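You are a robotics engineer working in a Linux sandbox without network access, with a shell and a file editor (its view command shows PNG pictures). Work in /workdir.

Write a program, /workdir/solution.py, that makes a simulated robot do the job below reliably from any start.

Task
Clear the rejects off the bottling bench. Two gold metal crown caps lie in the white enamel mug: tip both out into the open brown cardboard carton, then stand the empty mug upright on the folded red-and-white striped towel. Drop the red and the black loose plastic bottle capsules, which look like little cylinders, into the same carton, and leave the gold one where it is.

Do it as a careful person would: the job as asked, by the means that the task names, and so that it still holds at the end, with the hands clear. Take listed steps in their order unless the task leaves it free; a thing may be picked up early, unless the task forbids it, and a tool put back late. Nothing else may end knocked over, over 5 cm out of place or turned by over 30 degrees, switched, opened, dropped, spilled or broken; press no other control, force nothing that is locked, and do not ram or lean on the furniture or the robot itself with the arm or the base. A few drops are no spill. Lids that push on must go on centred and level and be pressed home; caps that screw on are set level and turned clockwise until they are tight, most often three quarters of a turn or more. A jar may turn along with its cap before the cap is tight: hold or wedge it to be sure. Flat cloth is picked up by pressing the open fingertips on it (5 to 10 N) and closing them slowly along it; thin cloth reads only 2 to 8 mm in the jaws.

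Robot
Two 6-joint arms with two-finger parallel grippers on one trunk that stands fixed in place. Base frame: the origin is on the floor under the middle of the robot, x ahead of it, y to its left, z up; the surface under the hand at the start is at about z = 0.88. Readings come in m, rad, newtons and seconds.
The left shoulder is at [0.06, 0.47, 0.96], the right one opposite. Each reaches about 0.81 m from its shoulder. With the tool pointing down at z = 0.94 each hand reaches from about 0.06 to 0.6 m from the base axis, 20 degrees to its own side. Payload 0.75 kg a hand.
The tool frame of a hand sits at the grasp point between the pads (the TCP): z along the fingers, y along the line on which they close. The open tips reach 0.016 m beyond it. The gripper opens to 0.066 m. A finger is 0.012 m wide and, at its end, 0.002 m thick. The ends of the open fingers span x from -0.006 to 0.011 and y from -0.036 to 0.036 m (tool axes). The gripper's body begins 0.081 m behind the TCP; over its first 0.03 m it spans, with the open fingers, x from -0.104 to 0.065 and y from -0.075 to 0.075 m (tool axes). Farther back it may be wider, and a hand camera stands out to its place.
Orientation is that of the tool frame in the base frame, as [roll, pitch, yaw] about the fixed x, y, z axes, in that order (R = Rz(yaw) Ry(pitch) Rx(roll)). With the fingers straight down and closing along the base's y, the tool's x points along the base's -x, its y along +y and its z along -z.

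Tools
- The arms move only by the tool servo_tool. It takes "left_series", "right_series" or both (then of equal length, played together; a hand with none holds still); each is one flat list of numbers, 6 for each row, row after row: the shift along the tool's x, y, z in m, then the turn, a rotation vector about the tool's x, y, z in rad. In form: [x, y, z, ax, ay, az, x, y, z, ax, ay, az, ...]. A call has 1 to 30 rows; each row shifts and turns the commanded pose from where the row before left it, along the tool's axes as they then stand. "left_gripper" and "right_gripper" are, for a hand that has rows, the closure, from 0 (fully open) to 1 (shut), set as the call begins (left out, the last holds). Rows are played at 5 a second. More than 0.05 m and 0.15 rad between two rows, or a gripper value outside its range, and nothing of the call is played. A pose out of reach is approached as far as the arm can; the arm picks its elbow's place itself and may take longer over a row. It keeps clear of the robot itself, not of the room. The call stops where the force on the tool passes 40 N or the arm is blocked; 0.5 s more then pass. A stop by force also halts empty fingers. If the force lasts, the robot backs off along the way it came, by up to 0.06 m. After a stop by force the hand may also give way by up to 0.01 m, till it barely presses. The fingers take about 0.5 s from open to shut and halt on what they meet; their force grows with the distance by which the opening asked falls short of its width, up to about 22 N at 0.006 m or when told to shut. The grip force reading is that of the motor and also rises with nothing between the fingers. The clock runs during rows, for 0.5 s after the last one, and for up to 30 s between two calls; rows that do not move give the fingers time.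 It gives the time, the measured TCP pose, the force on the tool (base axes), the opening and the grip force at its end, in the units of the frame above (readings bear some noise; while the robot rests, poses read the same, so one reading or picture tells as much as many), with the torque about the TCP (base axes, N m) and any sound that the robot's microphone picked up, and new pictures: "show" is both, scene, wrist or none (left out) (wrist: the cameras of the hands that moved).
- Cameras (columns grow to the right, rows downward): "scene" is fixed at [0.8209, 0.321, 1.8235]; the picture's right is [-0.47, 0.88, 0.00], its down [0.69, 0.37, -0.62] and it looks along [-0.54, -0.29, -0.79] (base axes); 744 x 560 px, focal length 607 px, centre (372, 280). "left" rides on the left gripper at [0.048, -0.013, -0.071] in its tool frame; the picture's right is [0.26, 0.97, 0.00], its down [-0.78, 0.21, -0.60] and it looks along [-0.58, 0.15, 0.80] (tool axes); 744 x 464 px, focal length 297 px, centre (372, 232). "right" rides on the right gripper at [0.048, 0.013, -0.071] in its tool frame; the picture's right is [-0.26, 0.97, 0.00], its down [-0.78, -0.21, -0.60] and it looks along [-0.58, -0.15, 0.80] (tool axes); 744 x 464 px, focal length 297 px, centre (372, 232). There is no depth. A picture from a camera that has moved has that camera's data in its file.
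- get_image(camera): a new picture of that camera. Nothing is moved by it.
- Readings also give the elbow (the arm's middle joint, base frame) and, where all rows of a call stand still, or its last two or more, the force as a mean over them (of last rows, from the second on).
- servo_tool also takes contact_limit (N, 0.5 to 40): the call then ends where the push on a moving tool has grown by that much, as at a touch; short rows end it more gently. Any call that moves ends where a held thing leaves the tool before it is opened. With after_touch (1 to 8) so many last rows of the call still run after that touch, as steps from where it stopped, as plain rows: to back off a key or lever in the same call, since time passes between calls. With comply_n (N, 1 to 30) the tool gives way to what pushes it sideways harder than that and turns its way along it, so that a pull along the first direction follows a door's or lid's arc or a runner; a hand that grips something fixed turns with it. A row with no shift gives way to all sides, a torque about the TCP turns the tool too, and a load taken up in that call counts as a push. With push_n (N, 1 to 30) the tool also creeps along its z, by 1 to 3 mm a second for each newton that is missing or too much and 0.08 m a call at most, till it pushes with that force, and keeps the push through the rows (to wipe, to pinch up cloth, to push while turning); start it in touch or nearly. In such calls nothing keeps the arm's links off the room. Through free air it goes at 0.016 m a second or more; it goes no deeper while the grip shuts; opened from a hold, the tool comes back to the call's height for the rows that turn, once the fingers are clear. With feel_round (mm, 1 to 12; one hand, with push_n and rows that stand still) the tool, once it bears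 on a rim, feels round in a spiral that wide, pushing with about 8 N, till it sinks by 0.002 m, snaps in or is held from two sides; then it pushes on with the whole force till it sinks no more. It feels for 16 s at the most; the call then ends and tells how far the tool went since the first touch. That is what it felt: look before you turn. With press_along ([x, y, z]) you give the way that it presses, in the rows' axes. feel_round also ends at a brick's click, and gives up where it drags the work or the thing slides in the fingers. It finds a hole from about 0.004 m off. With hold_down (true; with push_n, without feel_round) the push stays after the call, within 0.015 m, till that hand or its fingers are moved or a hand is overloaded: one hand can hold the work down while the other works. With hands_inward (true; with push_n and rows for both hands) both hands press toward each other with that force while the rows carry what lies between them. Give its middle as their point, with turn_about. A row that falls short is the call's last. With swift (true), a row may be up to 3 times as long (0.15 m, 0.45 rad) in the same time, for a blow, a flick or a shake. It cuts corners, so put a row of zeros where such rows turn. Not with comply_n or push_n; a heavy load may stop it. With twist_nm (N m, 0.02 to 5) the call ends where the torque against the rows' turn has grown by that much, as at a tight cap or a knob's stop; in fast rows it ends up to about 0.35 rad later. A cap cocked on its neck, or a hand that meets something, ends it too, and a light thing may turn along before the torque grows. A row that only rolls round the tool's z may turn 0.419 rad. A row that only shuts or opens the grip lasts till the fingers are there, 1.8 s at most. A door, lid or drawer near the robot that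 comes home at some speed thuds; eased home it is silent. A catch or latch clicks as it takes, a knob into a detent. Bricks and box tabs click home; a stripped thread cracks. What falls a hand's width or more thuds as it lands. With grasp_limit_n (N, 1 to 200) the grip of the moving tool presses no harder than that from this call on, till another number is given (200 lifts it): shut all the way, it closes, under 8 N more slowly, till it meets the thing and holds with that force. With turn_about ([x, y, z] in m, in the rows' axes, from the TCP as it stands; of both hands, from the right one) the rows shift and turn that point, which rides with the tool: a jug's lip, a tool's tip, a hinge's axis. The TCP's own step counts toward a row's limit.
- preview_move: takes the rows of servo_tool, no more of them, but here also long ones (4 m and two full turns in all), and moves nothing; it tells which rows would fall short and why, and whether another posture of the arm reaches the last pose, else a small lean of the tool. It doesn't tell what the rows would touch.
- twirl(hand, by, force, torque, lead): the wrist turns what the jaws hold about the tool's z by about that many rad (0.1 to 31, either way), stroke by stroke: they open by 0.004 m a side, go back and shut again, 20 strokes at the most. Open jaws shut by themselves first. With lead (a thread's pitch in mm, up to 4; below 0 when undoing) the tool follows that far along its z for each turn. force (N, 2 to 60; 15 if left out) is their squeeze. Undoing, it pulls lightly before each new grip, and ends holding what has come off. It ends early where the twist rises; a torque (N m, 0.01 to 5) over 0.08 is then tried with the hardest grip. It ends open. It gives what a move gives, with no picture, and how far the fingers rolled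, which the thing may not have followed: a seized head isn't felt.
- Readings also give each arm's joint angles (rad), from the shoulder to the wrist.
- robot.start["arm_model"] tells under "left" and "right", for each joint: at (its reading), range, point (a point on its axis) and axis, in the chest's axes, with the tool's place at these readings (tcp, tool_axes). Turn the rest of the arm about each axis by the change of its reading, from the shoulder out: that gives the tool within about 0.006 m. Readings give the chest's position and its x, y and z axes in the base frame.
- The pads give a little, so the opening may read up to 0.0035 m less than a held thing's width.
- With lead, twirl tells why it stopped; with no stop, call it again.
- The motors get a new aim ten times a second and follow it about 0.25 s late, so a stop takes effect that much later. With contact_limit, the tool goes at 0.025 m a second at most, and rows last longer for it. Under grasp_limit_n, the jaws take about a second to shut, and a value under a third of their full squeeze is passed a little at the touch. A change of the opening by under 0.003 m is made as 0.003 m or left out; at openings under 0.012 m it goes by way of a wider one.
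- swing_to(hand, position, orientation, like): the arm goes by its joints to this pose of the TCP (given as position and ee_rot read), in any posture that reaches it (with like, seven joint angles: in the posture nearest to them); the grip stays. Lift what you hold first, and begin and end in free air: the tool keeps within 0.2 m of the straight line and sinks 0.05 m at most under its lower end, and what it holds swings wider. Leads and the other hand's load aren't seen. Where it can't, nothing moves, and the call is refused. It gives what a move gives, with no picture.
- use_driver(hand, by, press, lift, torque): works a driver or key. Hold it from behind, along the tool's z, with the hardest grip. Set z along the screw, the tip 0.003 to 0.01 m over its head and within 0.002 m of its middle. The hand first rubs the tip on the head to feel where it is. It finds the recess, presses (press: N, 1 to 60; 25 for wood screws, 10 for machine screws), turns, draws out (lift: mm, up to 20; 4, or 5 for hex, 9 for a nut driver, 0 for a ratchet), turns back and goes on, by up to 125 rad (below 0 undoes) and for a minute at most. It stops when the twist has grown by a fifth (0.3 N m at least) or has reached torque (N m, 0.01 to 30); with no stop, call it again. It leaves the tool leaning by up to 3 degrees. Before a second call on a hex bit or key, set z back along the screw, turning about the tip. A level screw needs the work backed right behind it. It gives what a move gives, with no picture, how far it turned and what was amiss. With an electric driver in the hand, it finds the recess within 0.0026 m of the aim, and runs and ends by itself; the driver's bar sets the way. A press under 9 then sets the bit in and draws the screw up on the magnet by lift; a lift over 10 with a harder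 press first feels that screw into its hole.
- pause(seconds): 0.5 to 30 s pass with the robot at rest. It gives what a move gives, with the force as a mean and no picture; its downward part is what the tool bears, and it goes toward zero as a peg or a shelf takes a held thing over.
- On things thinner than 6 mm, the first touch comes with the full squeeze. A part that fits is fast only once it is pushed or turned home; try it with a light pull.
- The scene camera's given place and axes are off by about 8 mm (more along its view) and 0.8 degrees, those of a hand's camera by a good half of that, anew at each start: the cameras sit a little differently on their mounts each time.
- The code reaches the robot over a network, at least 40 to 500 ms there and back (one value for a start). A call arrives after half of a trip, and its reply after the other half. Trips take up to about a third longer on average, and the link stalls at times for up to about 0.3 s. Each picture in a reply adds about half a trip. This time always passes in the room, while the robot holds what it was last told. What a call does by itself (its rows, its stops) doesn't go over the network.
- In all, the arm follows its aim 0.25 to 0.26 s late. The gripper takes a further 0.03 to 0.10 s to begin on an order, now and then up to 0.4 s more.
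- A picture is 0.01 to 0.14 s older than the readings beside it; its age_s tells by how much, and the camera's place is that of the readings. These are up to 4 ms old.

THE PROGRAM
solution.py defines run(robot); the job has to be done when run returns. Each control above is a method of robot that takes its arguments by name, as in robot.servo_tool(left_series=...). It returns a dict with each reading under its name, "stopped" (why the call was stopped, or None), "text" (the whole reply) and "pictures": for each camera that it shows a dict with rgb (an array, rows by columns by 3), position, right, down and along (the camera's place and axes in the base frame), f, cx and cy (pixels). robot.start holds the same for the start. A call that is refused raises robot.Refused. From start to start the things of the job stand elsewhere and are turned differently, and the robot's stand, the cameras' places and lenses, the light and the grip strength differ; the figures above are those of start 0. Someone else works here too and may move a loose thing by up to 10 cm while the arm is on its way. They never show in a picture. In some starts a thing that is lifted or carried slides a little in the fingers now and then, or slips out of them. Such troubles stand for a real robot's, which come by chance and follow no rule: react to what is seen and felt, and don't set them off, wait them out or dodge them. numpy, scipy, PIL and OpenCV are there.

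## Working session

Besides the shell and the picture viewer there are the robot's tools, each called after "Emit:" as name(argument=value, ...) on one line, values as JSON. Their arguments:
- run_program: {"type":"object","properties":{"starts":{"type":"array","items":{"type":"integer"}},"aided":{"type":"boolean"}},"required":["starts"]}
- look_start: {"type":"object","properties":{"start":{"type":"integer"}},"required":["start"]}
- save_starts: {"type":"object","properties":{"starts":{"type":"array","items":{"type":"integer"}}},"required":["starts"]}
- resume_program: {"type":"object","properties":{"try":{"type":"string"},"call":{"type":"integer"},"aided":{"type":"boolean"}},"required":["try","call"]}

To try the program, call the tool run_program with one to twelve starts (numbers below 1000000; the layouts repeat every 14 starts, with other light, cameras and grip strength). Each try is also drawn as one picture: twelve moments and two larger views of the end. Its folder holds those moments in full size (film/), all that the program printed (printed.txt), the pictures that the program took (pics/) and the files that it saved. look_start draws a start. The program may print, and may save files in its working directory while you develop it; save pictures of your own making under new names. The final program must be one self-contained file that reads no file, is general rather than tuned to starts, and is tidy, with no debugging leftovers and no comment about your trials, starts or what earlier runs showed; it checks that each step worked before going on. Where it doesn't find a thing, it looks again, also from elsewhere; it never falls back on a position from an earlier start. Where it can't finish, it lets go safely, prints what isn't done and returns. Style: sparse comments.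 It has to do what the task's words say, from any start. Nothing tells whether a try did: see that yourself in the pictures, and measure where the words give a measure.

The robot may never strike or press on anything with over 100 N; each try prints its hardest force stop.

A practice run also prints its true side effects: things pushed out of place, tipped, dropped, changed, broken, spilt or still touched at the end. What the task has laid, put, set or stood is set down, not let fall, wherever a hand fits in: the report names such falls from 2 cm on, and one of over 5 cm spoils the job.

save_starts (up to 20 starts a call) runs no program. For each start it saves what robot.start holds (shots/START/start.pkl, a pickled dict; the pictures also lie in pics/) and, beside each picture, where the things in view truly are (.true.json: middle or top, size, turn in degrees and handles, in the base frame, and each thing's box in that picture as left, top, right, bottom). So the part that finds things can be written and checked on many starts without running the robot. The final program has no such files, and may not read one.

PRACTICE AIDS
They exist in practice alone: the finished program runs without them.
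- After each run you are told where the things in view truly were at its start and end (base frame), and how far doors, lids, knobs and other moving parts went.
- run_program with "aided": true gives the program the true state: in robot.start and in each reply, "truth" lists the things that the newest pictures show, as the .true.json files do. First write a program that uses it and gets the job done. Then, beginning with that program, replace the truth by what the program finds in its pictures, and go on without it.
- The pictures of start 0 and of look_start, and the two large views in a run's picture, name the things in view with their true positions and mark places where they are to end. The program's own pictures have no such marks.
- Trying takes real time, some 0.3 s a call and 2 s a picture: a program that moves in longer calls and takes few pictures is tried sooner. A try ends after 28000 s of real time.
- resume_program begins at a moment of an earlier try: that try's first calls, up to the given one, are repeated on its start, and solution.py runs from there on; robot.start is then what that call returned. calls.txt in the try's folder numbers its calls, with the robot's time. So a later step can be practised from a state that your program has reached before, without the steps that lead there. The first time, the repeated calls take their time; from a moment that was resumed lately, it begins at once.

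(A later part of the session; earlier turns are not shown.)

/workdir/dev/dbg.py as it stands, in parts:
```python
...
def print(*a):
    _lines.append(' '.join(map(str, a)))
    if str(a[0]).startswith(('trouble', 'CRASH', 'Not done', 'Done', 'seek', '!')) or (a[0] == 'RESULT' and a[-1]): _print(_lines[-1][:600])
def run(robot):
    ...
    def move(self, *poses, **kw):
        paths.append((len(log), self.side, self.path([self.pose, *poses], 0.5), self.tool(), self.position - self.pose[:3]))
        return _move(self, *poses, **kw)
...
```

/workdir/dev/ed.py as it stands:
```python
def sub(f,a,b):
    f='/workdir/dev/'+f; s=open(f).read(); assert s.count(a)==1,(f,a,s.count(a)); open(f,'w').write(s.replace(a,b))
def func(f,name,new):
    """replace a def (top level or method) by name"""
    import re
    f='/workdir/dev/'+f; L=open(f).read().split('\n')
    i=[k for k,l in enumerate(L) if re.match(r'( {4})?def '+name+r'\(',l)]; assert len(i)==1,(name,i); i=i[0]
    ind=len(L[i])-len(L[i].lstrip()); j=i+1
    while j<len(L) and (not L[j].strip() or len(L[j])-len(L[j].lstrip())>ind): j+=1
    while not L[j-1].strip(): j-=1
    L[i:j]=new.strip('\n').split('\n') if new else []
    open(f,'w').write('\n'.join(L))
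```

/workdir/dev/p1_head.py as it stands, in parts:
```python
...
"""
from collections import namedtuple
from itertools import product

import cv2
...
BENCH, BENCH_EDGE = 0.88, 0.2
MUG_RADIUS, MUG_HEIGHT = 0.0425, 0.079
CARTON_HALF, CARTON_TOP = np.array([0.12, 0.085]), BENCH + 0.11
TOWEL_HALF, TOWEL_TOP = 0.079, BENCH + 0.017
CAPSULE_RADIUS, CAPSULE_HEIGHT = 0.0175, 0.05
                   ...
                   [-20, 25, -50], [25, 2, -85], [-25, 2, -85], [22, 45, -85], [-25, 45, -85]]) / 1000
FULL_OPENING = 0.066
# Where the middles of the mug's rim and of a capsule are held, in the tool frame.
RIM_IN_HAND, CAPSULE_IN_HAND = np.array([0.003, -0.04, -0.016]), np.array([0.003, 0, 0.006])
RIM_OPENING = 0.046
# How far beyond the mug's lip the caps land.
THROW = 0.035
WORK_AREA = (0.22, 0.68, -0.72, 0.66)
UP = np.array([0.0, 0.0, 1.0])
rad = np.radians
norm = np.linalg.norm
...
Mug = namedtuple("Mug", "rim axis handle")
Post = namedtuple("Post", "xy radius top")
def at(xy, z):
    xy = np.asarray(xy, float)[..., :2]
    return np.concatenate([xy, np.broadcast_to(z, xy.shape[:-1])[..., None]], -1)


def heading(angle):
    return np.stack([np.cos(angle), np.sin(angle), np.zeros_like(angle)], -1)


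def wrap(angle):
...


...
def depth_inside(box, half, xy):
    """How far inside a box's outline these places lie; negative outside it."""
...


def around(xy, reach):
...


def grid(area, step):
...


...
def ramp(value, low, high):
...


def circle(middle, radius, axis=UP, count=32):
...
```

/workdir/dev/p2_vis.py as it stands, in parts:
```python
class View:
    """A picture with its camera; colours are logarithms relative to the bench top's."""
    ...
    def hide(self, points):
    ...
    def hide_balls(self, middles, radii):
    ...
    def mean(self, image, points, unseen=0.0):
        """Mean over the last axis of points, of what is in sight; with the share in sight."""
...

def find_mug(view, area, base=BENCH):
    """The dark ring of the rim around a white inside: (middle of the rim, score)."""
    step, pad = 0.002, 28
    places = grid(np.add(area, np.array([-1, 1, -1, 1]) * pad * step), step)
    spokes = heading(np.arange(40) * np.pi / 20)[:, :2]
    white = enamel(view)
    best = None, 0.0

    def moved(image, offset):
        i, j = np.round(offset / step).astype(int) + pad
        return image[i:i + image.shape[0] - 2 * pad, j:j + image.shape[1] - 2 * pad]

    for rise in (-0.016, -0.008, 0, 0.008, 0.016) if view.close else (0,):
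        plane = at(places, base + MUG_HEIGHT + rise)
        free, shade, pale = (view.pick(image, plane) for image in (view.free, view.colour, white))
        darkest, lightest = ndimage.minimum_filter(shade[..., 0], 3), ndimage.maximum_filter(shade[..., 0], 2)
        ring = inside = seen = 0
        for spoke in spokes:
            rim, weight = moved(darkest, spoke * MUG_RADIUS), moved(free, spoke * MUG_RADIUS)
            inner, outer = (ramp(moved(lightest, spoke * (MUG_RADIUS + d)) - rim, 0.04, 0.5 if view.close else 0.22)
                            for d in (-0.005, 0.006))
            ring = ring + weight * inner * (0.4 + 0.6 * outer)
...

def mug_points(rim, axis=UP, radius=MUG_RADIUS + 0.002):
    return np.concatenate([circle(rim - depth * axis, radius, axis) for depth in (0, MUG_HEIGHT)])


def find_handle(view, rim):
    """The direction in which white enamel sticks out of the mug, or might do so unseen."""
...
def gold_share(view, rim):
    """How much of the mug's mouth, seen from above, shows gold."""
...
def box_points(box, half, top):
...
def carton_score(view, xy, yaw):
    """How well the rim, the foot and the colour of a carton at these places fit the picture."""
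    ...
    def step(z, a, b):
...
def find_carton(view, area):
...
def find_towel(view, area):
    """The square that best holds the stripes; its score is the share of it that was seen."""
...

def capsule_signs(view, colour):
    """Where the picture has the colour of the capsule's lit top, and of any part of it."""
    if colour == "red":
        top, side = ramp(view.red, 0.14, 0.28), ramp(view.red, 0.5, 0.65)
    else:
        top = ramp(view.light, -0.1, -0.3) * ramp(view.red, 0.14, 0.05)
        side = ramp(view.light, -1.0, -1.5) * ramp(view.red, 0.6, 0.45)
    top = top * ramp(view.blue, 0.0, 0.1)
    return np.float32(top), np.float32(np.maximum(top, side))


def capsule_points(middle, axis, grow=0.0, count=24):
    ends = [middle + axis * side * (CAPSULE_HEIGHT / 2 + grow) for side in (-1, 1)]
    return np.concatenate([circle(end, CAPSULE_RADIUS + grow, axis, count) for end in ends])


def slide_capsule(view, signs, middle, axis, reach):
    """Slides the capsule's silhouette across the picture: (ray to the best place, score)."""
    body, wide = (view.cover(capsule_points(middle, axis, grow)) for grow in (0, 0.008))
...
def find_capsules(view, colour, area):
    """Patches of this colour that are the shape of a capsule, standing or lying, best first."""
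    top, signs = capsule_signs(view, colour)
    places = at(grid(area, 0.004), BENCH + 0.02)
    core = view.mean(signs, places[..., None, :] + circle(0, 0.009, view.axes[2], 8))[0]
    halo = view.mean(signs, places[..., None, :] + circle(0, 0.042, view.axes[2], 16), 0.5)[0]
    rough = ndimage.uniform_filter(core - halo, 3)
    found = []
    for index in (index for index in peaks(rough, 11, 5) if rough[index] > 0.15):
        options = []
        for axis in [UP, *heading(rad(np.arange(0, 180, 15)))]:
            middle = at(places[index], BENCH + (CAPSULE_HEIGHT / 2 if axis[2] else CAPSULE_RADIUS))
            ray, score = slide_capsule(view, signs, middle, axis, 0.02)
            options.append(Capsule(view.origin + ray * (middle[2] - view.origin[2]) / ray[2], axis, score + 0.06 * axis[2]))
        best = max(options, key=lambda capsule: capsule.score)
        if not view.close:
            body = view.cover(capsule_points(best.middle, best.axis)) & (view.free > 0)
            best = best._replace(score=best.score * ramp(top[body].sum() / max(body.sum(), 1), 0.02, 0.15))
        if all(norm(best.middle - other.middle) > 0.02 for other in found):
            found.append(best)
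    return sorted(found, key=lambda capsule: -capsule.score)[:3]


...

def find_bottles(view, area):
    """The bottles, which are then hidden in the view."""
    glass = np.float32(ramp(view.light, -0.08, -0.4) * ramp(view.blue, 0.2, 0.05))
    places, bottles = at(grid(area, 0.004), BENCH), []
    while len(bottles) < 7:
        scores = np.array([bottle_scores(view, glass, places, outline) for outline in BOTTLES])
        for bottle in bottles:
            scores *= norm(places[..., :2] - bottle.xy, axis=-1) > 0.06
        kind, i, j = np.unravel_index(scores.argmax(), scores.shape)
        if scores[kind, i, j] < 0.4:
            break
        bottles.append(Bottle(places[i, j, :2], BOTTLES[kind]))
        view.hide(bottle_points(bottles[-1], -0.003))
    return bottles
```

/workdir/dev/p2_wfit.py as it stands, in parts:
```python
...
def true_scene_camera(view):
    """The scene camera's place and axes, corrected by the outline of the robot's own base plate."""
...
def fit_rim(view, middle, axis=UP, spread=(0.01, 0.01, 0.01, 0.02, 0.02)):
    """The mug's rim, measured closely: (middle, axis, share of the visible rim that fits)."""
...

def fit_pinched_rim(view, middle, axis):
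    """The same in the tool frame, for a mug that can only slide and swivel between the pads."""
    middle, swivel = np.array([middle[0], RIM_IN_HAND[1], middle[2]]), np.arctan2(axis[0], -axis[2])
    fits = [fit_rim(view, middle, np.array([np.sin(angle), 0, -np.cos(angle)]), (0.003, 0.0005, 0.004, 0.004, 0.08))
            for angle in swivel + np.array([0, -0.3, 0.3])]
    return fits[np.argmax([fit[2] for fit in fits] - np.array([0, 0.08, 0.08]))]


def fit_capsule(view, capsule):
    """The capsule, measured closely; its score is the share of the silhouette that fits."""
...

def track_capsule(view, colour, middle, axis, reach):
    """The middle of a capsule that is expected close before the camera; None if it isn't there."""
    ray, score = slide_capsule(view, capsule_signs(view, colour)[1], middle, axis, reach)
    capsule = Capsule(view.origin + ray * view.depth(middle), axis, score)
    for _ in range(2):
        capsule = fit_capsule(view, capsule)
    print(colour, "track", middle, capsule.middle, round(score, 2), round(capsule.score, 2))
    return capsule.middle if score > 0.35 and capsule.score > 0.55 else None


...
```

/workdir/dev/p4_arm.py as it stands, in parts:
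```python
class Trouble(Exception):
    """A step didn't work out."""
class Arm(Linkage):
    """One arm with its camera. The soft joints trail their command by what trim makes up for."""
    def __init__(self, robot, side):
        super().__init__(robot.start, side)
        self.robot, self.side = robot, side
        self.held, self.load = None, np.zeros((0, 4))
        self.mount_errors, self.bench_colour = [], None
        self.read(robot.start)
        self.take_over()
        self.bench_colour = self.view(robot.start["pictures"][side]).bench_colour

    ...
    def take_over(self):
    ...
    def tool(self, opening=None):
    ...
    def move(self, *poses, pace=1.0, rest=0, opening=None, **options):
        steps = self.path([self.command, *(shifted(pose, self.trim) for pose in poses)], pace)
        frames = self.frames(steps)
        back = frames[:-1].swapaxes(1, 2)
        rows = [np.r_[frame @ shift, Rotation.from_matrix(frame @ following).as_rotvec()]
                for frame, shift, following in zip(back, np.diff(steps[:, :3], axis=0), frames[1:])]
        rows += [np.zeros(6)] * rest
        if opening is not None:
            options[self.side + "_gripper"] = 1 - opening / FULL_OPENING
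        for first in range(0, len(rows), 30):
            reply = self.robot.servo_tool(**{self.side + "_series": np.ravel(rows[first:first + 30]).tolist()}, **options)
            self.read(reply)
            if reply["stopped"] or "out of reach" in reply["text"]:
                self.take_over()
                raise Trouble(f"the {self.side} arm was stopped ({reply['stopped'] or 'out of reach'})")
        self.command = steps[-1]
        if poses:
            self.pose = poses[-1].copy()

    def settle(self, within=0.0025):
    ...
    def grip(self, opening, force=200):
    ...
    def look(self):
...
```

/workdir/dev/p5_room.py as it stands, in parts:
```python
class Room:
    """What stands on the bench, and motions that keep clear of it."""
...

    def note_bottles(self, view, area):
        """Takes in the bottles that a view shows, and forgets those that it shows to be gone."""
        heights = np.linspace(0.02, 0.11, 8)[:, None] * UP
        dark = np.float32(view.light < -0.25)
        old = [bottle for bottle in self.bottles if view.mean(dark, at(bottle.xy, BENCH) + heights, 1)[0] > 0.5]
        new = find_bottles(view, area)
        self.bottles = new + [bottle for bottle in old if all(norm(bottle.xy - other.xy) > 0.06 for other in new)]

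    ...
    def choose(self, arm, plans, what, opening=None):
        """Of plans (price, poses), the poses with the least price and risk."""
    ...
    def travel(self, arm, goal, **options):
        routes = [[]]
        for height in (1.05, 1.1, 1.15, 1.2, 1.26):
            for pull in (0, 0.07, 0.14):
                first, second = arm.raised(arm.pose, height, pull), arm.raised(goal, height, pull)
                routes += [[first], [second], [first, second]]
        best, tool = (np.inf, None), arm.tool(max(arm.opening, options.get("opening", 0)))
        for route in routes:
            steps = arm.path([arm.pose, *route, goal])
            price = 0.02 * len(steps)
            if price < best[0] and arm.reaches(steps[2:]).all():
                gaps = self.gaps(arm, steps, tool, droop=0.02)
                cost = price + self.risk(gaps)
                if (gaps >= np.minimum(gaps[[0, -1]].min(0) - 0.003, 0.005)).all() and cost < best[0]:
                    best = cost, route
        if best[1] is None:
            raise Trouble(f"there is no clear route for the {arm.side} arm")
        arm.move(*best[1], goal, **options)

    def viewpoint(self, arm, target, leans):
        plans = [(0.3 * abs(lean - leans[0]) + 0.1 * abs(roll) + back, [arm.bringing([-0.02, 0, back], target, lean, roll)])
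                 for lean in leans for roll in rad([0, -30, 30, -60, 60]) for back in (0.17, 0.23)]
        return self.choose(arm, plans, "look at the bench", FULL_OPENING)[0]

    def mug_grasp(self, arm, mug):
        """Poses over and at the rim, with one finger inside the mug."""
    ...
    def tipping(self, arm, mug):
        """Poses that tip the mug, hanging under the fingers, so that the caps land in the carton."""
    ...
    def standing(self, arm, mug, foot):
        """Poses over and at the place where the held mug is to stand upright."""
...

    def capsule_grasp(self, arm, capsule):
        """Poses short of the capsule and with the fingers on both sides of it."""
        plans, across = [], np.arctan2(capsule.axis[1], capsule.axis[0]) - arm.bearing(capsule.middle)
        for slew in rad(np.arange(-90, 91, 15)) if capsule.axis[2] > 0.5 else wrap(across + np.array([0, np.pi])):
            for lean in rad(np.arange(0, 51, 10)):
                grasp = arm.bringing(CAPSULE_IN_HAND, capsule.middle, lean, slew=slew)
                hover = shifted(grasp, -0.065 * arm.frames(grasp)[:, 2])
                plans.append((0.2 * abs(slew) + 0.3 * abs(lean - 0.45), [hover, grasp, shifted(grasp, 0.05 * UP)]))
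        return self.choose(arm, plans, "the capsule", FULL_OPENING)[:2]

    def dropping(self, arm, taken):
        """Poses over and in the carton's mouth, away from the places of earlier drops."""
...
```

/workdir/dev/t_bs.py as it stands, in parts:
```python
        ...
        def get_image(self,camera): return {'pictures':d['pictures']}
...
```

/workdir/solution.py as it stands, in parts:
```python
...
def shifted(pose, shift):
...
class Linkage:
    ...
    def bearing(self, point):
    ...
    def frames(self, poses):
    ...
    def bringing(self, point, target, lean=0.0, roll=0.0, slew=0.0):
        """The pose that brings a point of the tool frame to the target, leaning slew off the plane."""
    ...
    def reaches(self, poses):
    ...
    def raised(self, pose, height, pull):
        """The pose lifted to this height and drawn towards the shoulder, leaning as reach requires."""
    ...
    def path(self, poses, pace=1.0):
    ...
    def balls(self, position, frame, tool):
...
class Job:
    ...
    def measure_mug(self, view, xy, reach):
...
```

```bash
cd /workdir && cat > dev/p6_job.py <<'E'
class Job:
    def __init__(self, robot):
        self.robot, self.room = robot, Room()
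        self.left, self.right = Arm(robot, "left"), Arm(robot, "right")
        self.scene_camera = self.scene_colour = self.towel = None
        self.mug_places, self.mug_full, self.tipped = [], True, False
        self.picked, self.drops = set(), []

    # Looking

    def scene(self):
        """A view from the scene camera with the robot and the carton hidden; keeps track of the carton."""
        view = View(self.robot.get_image(camera="scene")["pictures"]["scene"], self.scene_colour)
        if self.scene_camera:
            view.origin, view.axes = self.scene_camera
        for arm in (self.left, self.right):
            view.hide_balls(*arm.balls(arm.position, arm.frame, arm.tool()))
        known = self.room.carton
        if not known or carton_score(view, known.xy, known.yaw) < 0.85 * known.score:
            found = find_carton(view, around(known.xy, 0.12) if known else CARTON_AREA)
            print("~carton", found)
            if found.score > 0.4:
                self.room.carton = found
        if self.room.carton:
            view.hide(box_points(self.room.carton, CARTON_HALF + 0.003, CARTON_TOP))
        return view

    def calibrate(self):
        view = self.scene()
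        self.scene_camera, self.scene_colour = true_scene_camera(view), view.bench_colour
        self.room.carton = None

    def check_carton(self):
        before = self.room.carton
        self.scene()
        now = self.room.carton
        if norm(now.xy - before.xy) > 0.012 or abs(np.sin(now.yaw - before.yaw)) > 0.15:
            raise Trouble("the carton isn't where it was")

    def survey(self):
        """Notes the carton, the towel and the bottles; returns likely places of the other things."""
        view, places = self.scene(), {"mug": []}
        rim, score = find_mug(view, RIGHT_AREA)
        if score > 0.15:
            places["mug"].append(rim[:2])
            view.hide(mug_points(rim, 0.06))
        towel = find_towel(view, RIGHT_AREA)
        if towel.score > 0.4:
            self.towel = towel
        if self.towel:
            view.hide(box_points(self.towel, TOWEL_HALF + 0.005, TOWEL_TOP))
        self.room.note_bottles(view)
        for colour in ("red", "black"):
            places[colour] = [found.middle[:2] for found in find_capsules(view, colour, LEFT_AREA) if found.score > 0.3]
        print("~survey", self.towel, np.array([b.xy for b in self.room.bottles]).round(3).tolist(), places)
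        if not self.room.carton:
            self.room.carton = self.seek_box(self.left, "carton", find_carton, 0.35)
            self.park(self.left)
        return places

    def look_at(self, arm, target, lean, distance=0.17):
        self.room.travel(arm, self.room.viewpoint(arm, target, lean, distance), rest=1, opening=FULL_OPENING)
        return arm.look()

    def seek(self, arm, name, guesses, height, lean, find):
        """Looks at the guessed places, then all over the arm's side of the bench, till
        find(view, xy) gives (place, thing) from nearly above that place."""
        sweep = [(x, y * np.sign(arm.shoulder[1])) for y in (0.3, 0.46, 0.14, -0.02) for x in (0.3, 0.42, 0.54)]
        for xy in [*guesses, *sweep]:
            with suppress(Trouble):
                view = self.look_at(arm, at(xy, height), lean)
                found = find(view, xy)
                if found and norm(found[0] - xy) > 0.035:
                    view = self.look_at(arm, at(found[0], height), lean)
                    found = find(view, found[0])
                if found:
                    return found[1], view
            print("~seek", name, xy)
        raise Trouble(f"the {name} wasn't found")

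    def seek_box(self, arm, name, finder, least_score):
        def find(view, xy):
            box = finder(view, around(xy, 0.14))
            print("~box", box)
            return (box.xy, box) if box.score > least_score else None

        return self.seek(arm, name, [], CARTON_TOP, 0.0, find)[0]

    def look_into_carton(self):
        """Views of the carton's floor from above, one after the other."""
        for short in (0, 0.05):
            self.scene()
            carton = self.room.carton
            view = self.look_at(self.left, at(carton.xy, BENCH) - short * heading(self.left.bearing(carton.xy)), 0.0, 0.28)
            yield view, carton

    # Handling

    def close_in(self, arm, hover, grasp, place, track, opening):
        """Takes the open fingers to the grasp, following the thing as the hand camera sees it."""
        self.room.travel(arm, hover, rest=1)
        self.check_carton()
        shift = np.zeros(3)
        for pose, within, leeway in ((hover, 0.006, 0.04), (hover, 0.006, 0.012), (grasp, 0.003, 0.014)):
            if pose is grasp:
                arm.move(shifted(grasp, shift), pace=0.5, rest=1, opening=opening)
            arm.settle(within)
            seen = track(arm.look(), place + shift, leeway)
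            print("~close in", None if seen is None else seen - place - shift, arm.pose[:3] - arm.position)
            if seen is None or norm(seen - place - shift) > leeway:
                arm.move(shifted(hover, shift))
                raise Trouble("the thing to be picked up isn't where it was")
            shift = seen - place
            arm.pose = shifted(pose, shift)
            arm.settle(within)
        arm.picked_at = arm.pose
        return seen

    def lower(self, arm, pose):
        """Lowers what the hand holds till it stands, which should be at about this pose."""
        arm.move(shifted(pose, 0.04 * UP), pace=0.7, rest=1)
        arm.settle(0.005)
        arm.move(shifted(pose, 0.012 * UP), pace=0.4, rest=3)
        free = arm.push
        for _ in range(14):
            height = arm.position[2]
            arm.move(shifted(arm.pose, -0.004 * UP), rest=2)
            print("~lower", arm.position - pose[:3], arm.push)
            if arm.push > free + 7 and height - arm.position[2] < 0.002:
                arm.move(shifted(arm.pose, 0.005 * UP))
                return
            free = min(free, arm.push)
        raise Trouble("nothing was felt under the load")

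    def let_go(self, arm, rise=0.07):
        arm.grip(min(arm.opening + 0.037, 0.06))
        arm.held, arm.load = None, np.zeros((0, 4))
        arm.move(arm.raised(arm.pose, arm.position[2] + rise, 0), pace=0.6)

    def park(self, arm):
        self.room.travel(arm, np.r_[0.27, 0.58 * np.sign(arm.shoulder[1]), 1.14, 0.1, 0, 0])

    def withdraw(self, arm):
        """Puts back whatever the hand still holds, and takes the arm out of the way."""
        if arm.held:
            if arm.opening > SHUT:
                self.room.travel(arm, shifted(arm.picked_at, 0.06 * UP))
                self.lower(arm, arm.picked_at)
            self.let_go(arm)
        self.park(arm)
        return True

    # The mug

    def inspect_mug(self):
        """Finds the mug and notes whether it holds caps: (mug, whether it stands on the towel)."""
        def find(view, xy):
            rim = measure_mug(view, xy, 0.16)
            return None if rim is None else (rim[:2], rim)

        guesses = self.mug_places + self.survey()["mug"]
        rim, view = self.seek(self.right, "mug", guesses, BENCH + MUG_HEIGHT, 0.0, find)
        handle = find_handle(view, rim)
        self.mug_places, self.mug_full = [rim[:2]], not self.tipped or gold_share(view, rim) > 0.012
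        self.room.things["mug"] = [Post(rim[:2], MUG_RADIUS + 0.002, rim[2])]
        self.room.things["handle"] = [Post((rim + 0.058 * handle)[:2], 0.018, rim[2])]
        print("~handle", handle, "gold", gold_share(view, rim))
        view.hide(np.concatenate([mug_points(rim), mug_points(rim + 0.06 * handle, 0.016)]))
        towel = find_towel(view, around(rim, 0.1))
        print("~towel", towel, depth_inside(towel, TOWEL_HALF, rim))
        return Mug(rim, UP, handle), towel.score > 0.06 and depth_inside(towel, TOWEL_HALF, rim) > MUG_RADIUS

    def pick_mug(self, mug):
        arm = self.right
        del self.room.things["mug"]
        rim = self.close_in(arm, *self.room.mug_grasp(arm, mug), mug.rim, track_mug, RIM_OPENING)
        arm.grip(0)
        if not SHUT < arm.opening < 0.012:
            self.let_go(arm)
            raise Trouble("the fingers missed the mug's wall")
        del self.room.things["handle"]
        arm.held = Mug((rim - arm.position) @ arm.frame, UP @ arm.frame, mug.handle @ arm.frame)
        arm.move(arm.raised(arm.pose, arm.pose[2] + 0.07, 0), pace=0.5, rest=1)

    def held_mug(self):
        """The mug in the right hand's tool frame, as its camera shows it; None once it has gone."""
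        arm, mug = self.right, self.right.held
        view = arm.look()
        view.origin, view.axes = (view.origin - arm.position) @ arm.frame, view.axes @ arm.frame
        rim, axis, share = fit_pinched_rim(view, mug.rim, mug.axis)
        print("~held", rim, axis, round(share, 2), arm.opening)
        if arm.opening < SHUT and share < 0.6:
            return None
        if share > 0.45:
            mug = arm.held = Mug(rim, axis, mug.handle)
        middle = mug.rim - mug.axis * MUG_HEIGHT / 2
        arm.load = np.array([[*middle, 0.058], [*(middle + 0.052 * mug.handle), 0.032]])
        return mug

    def tip_mug(self, mug):
        arm = self.right
        ready, first, *poses = self.room.tipping(arm, mug)
        self.room.travel(arm, ready, pace=0.8)
        try:
            arm.move(first, pace=0.6, rest=1)
            arm.settle(0.006)
            self.check_carton()
            print("~tip", np.array(poses), self.room.carton)
            self.tipped = True
            arm.move(*poses, pace=0.4, rest=4)
            self.mug_full = False
        finally:
            arm.move(*[pose for pose in [*poses[::-1], first] if pose[3] < arm.pose[3]], ready)

    def stand_mug(self, mug):
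        arm, foot = self.right, at(self.towel.xy, TOWEL_TOP)
        above, pose = self.room.standing(arm, mug, foot)
        if norm(arm.pose[:3] - above[:3]) > 0.015:
            self.room.travel(arm, above, rest=1)
            return
        seen = find_towel(self.scene(), around(foot, 0.12))
        print("~towel", seen, self.towel)
        if seen.score > 0.25 and norm(seen.xy - self.towel.xy) > 0.02:
            self.towel = seen
            return
        self.lower(arm, pose)
        self.let_go(arm)
        self.room.things["mug"] = [Post(foot[:2], 0.075, TOWEL_TOP + MUG_HEIGHT)]
        self.mug_places, self.towel = [foot[:2]], None

    def clear_mug(self):
        """Does the next thing that the mug needs; true once it stands empty on the towel."""
        arm = self.right
        if arm.held:
            mug = self.held_mug()
            if mug is None:
                self.mug_places = [(arm.position + arm.frame @ arm.held.rim)[:2]]
                self.let_go(arm)
            elif self.mug_full:
                self.tip_mug(mug)
            else:
                self.stand_mug(mug)
            return False
        mug, on_towel = self.inspect_mug()
        if on_towel and not self.mug_full:
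            return True
        if not self.towel:
            self.towel = self.seek_box(arm, "towel", find_towel, 0.25)
        self.pick_mug(mug)
        return False

    def count_caps(self):
        for view, carton in self.look_into_carton():
            pass
        return True

    # The capsules

    def pick_capsule(self, colour):
        arm, places = self.left, self.survey()

        def find(view, xy):
            for capsule in measure_capsules(view, colour, xy, 0.2):
                if depth_inside(self.room.carton, CARTON_HALF, capsule.middle) < 0:
                    return capsule.middle[:2], capsule
            return None

        capsule, view = self.seek(arm, f"{colour} capsule", places[colour], BENCH + CAPSULE_HEIGHT / 2, rad(20), find)
        agreeing = [xy for xy in places[colour] if norm(xy - capsule.middle[:2]) < 0.05]
        middle = resting(np.mean([capsule.middle[:2], *agreeing[:1]], axis=0), capsule.axis)
        others = [xy for other in ("red", "black") if other != colour for xy in places[other][:1]]
        others += [(near.middle + middle - capsule.middle)[:2] for other in ("red", "black", "gold")
                   for near in find_capsules(view, other, around(middle, 0.12)) if near.score > 0.5]
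        self.room.things["capsules"] = [Post(xy, 0.02, BENCH + CAPSULE_HEIGHT) for xy in others if norm(xy - middle[:2]) > 0.035]
        print("~others", middle, [post.xy for post in self.room.things["capsules"]])

        def track(view, place, reach):
            return track_capsule(view, colour, place, capsule.axis, reach)

        self.close_in(arm, *self.room.capsule_grasp(arm, middle, capsule.axis), middle, track, FULL_OPENING)
        arm.grip(0, force=10)
        arm.held, arm.load = capsule, np.array([[*CAPSULE_IN_HAND, 0.031]])
        self.picked.add(colour)
        arm.move(shifted(arm.pose, 0.05 * UP), pace=0.6, rest=1)

    def drop_capsule(self):
        arm = self.left
        above, pose = self.room.dropping(arm, self.drops)
        self.room.travel(arm, above, rest=1)
        self.check_carton()
        arm.move(pose, pace=0.7, rest=1)
        print("~drop", pose, arm.position, arm.opening)
        self.drops.append(arm.position[:2])
        self.let_go(arm, 0.09)

    def lies_in_carton(self, colour):
        for view, carton in self.look_into_carton():
            found = find_capsules(view, colour, around(carton.xy, 0.15))
            print("~in carton", [(round(c.score, 2), round(depth_inside(carton, CARTON_HALF, c.middle), 3)) for c in found])
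            if any(capsule.score > 0.45 and depth_inside(carton, CARTON_HALF, capsule.middle) > -0.01 for capsule in found):
                return True
        return False

    def clear_capsule(self, colour):
        """Does the next thing that the capsule needs; true once it is seen in the carton."""
        arm = self.left
        if arm.held and arm.opening > 0.015:
            self.drop_capsule()
        elif arm.held:
            self.let_go(arm)
        elif colour in self.picked and self.lies_in_carton(colour):
            return True
        else:
            self.pick_capsule(colour)
        return False

    # The whole job

    def work(self, step, *arguments):
        """Repeats a step till it reports that it's done; returns what stood in the way, if anything."""
        troubles = []
        for _ in range(40):
            try:
                if step(*arguments):
                    return None
            except Trouble as trouble:
                print("~trouble:", trouble)
                troubles.append(str(trouble))
                if troubles.count(troubles[-1]) > 3:
                    break
        return troubles[-1] if troubles else "it didn't hold"

    def run(self):
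        self.calibrate()
        steps = [("taking the left hand aside", self.withdraw, self.left),
                 ("emptying the mug and standing it on the towel", self.clear_mug),
                 ("clearing the right hand", self.withdraw, self.right),
                 ("seeing both caps in the carton", self.count_caps)]
        for colour in ("red", "black"):
            steps += [(f"dropping the {colour} capsule into the carton", self.clear_capsule, colour)]
        steps += [("clearing the left hand", self.withdraw, self.left)]
        results = [(name, self.work(*step)) for name, *step in steps]
        print("\n".join(f"Not done: {name} ({trouble})." for name, trouble in results if trouble) or "Done.")


def run(robot):
    Job(robot).run()
E
python3 - <<'E'
import sys; sys.path.insert(0,'/workdir/dev')
from ed import *
sub('p1_head.py','from collections import namedtuple\n','from collections import namedtuple\nfrom contextlib import suppress\n')
sub('p1_head.py','FULL_OPENING = 0.066','FULL_OPENING, SHUT = 0.066, 0.0012')
sub('p1_head.py','THROW = 0.035','THROW = 0.015')
sub('p1_head.py','WORK_AREA = (0.22, 0.68, -0.72, 0.66)','''# Parts of the bench (x and y limits) that each hand works on, that both reach, and where bottles matter.
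LEFT_AREA, RIGHT_AREA = (0.22, 0.68, -0.2, 0.66), (0.22, 0.68, -0.72, 0.2)
CARTON_AREA, BOTTLE_AREA = (0.24, 0.66, -0.3, 0.4), (0.3, 0.76, -0.45, 0.75)''')
sub('p2_vis.py','def find_mug(view, area, base=BENCH):','def find_mug(view, area):')
sub('p2_vis.py','at(places, base + MUG_HEIGHT + rise)','at(places, (BENCH + TOWEL_TOP) / 2 + MUG_HEIGHT + rise)')
func('p2_vis.py','mug_points','''
def mug_points(rim, radius=MUG_RADIUS + 0.002):
    return np.concatenate([circle(rim - depth * UP, radius) for depth in (0, MUG_HEIGHT)])
''')
func('p2_vis.py','capsule_signs','''
def capsule_signs(view, colour):
    """Where the picture has the colour of the capsule's lit top, and of any part of it."""
    if colour == "gold":
        return [np.float32(ramp(view.blue, -0.2, -0.35) * ramp(view.red, 0.25, 0.15))] * 2
    if colour == "red":
        top, side = ramp(view.red, 0.14, 0.28), ramp(view.red, 0.5, 0.65)
    else:
        top = ramp(view.light, -0.1, -0.3) * ramp(view.red, 0.14, 0.05)
        side = ramp(view.light, -1.0, -1.5) * ramp(view.red, 0.6, 0.45)
    top = top * ramp(view.blue, 0.0, 0.1)
    return np.float32(top), np.float32(np.maximum(top, side))


def resting(xy, axis):
    """The middle of a capsule that stands or lies here."""
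    return at(xy, BENCH + (CAPSULE_HEIGHT / 2 if axis[2] else CAPSULE_RADIUS))
''')
sub('p2_vis.py','middle = at(places[index], BENCH + (CAPSULE_HEIGHT / 2 if axis[2] else CAPSULE_RADIUS))','middle = resting(places[index], axis)')
sub('p2_vis.py','def find_bottles(view, area):','def find_bottles(view):')
sub('p2_vis.py','at(grid(area, 0.004), BENCH), []','at(grid(BOTTLE_AREA, 0.004), BENCH), []')
sub('p5_room.py','def note_bottles(self, view, area):','def note_bottles(self, view):')
sub('p5_room.py','find_bottles(view, area)','find_bottles(view)')
sub('p2_wfit.py','''def fit_pinched_rim(''','''def measure_mug(view, xy, reach):
    """The middle of the rim of a mug that stands near this place; None if there is none."""
    rim, score = find_mug(view, around(xy, reach))
    if score < 0.4:
        return None
    rim, _, share = fit_rim(view, rim)
    print("~mug", rim, round(score, 2), round(share, 2), view.origin)
    return rim if share > 0.55 else None


def track_mug(view, rim, reach):
    if reach > 0.02:
        return measure_mug(view, rim, reach)
    rim, _, share = fit_rim(view, rim)
    print("~mug", rim, round(share, 2), view.origin)
    return rim if share > 0.45 else None


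def fit_pinched_rim(''')
sub('p2_wfit.py','''def track_capsule(''','''def measure_capsules(view, colour, xy, reach):
    """The capsules of this colour near this place whose size shows them to rest on the bench."""
    area = np.clip(around(xy, reach), np.repeat(LEFT_AREA[::2], 2), np.repeat(LEFT_AREA[1::2], 2))
    for rough in find_capsules(view, colour, area):
        if rough.score > 0.45:
            capsule = fit_capsule(view, rough)
            print("~" + colour, rough.middle, rough.axis, round(rough.score, 2), capsule.middle, round(capsule.score, 2))
            if capsule.score > 0.75 and abs(capsule.middle[2] - rough.middle[2]) < 0.028:
                yield capsule


def track_capsule(''')
sub('p2_wfit.py','print(colour, "track",','print("~track",')
sub('p4_arm.py','self.held, self.load = None, np.zeros((0, 4))','self.held, self.picked_at, self.load = None, None, np.zeros((0, 4))')
sub('p4_arm.py','''            reply = self.robot.servo_tool(**{self.side + "_series": np.ravel(rows[first:first + 30]).tolist()}, **options)
''','''            options[self.side + "_series"] = np.ravel(rows[first:first + 30]).tolist()
            try:
                reply = self.robot.servo_tool(**options)
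            except self.robot.Refused as refusal:
                self.take_over()
                raise Trouble(f"a move was refused ({refusal})") from refusal
''')
sub('p4_arm.py','1 - opening / FULL_OPENING','float(1 - opening / FULL_OPENING)')
sub('p5_room.py','arm.reaches(steps[2:]).all()','arm.reaches(shifted(steps[2:-2], arm.trim)).all()')
func('p5_room.py','viewpoint','''
    def viewpoint(self, arm, target, best_lean, distance):
        """A pose from which the hand camera sees the target beside the fingertips."""
        plans = []
        for lean, roll, back in product(rad(np.arange(0, 51, 10)), rad([0, -30, 30, -60, 60]), (0, 0.06)):
            pose = arm.bringing([-0.02, 0, distance + back], target, lean, roll)
            plans.append((0.3 * abs(lean - best_lean) + 0.1 * abs(roll) + back, [pose]))
        return self.choose(arm, plans, "look at the bench", FULL_OPENING)[0]
''')
func('p5_room.py','capsule_grasp','''
    def capsule_grasp(self, arm, middle, axis):
        """Poses short of the capsule and with the fingers on both sides of it."""
        plans, along = [], np.arctan2(axis[1], axis[0]) - arm.bearing(middle)
        for slew in rad(np.arange(-90, 91, 15)) if axis[2] else wrap(along + np.array([0, np.pi])):
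            for lean in rad(np.arange(0, 51, 10)):
                grasp = arm.bringing(CAPSULE_IN_HAND, middle, lean, slew=slew)
                hover = shifted(grasp, -0.065 * arm.frames(grasp)[:, 2])
                plans.append((0.2 * abs(slew) + 0.3 * abs(lean - 0.45), [hover, grasp, shifted(grasp, 0.05 * UP)]))
        return self.choose(arm, plans, "the capsule", FULL_OPENING)[:2]
''')
sub('dbg.py',"startswith(('trouble', 'CRASH', 'Not done', 'Done', 'seek', '!')) or (a[0] == 'RESULT' and a[-1])","startswith(('~trouble', 'CRASH', 'Not done', 'Done', '~seek', '!'))")
E
cat > dev/build.sh <<'E'
#!/bin/bash
cd /workdir
if [ "$1" = final ]; then cat dev/p[0-9]_*.py | grep -v 'print("~' > solution.py; else cat dev/p[0-9]_*.py dev/dbg.py $2 > solution.py; fi
python3 -m py_compile solution.py; wc -l solution.py
E
dev/build.sh; python3 -m pyflakes solution.py 2>&1 | head
```

```text
1304 solution.py
python3.13: No module named pyflakes
```

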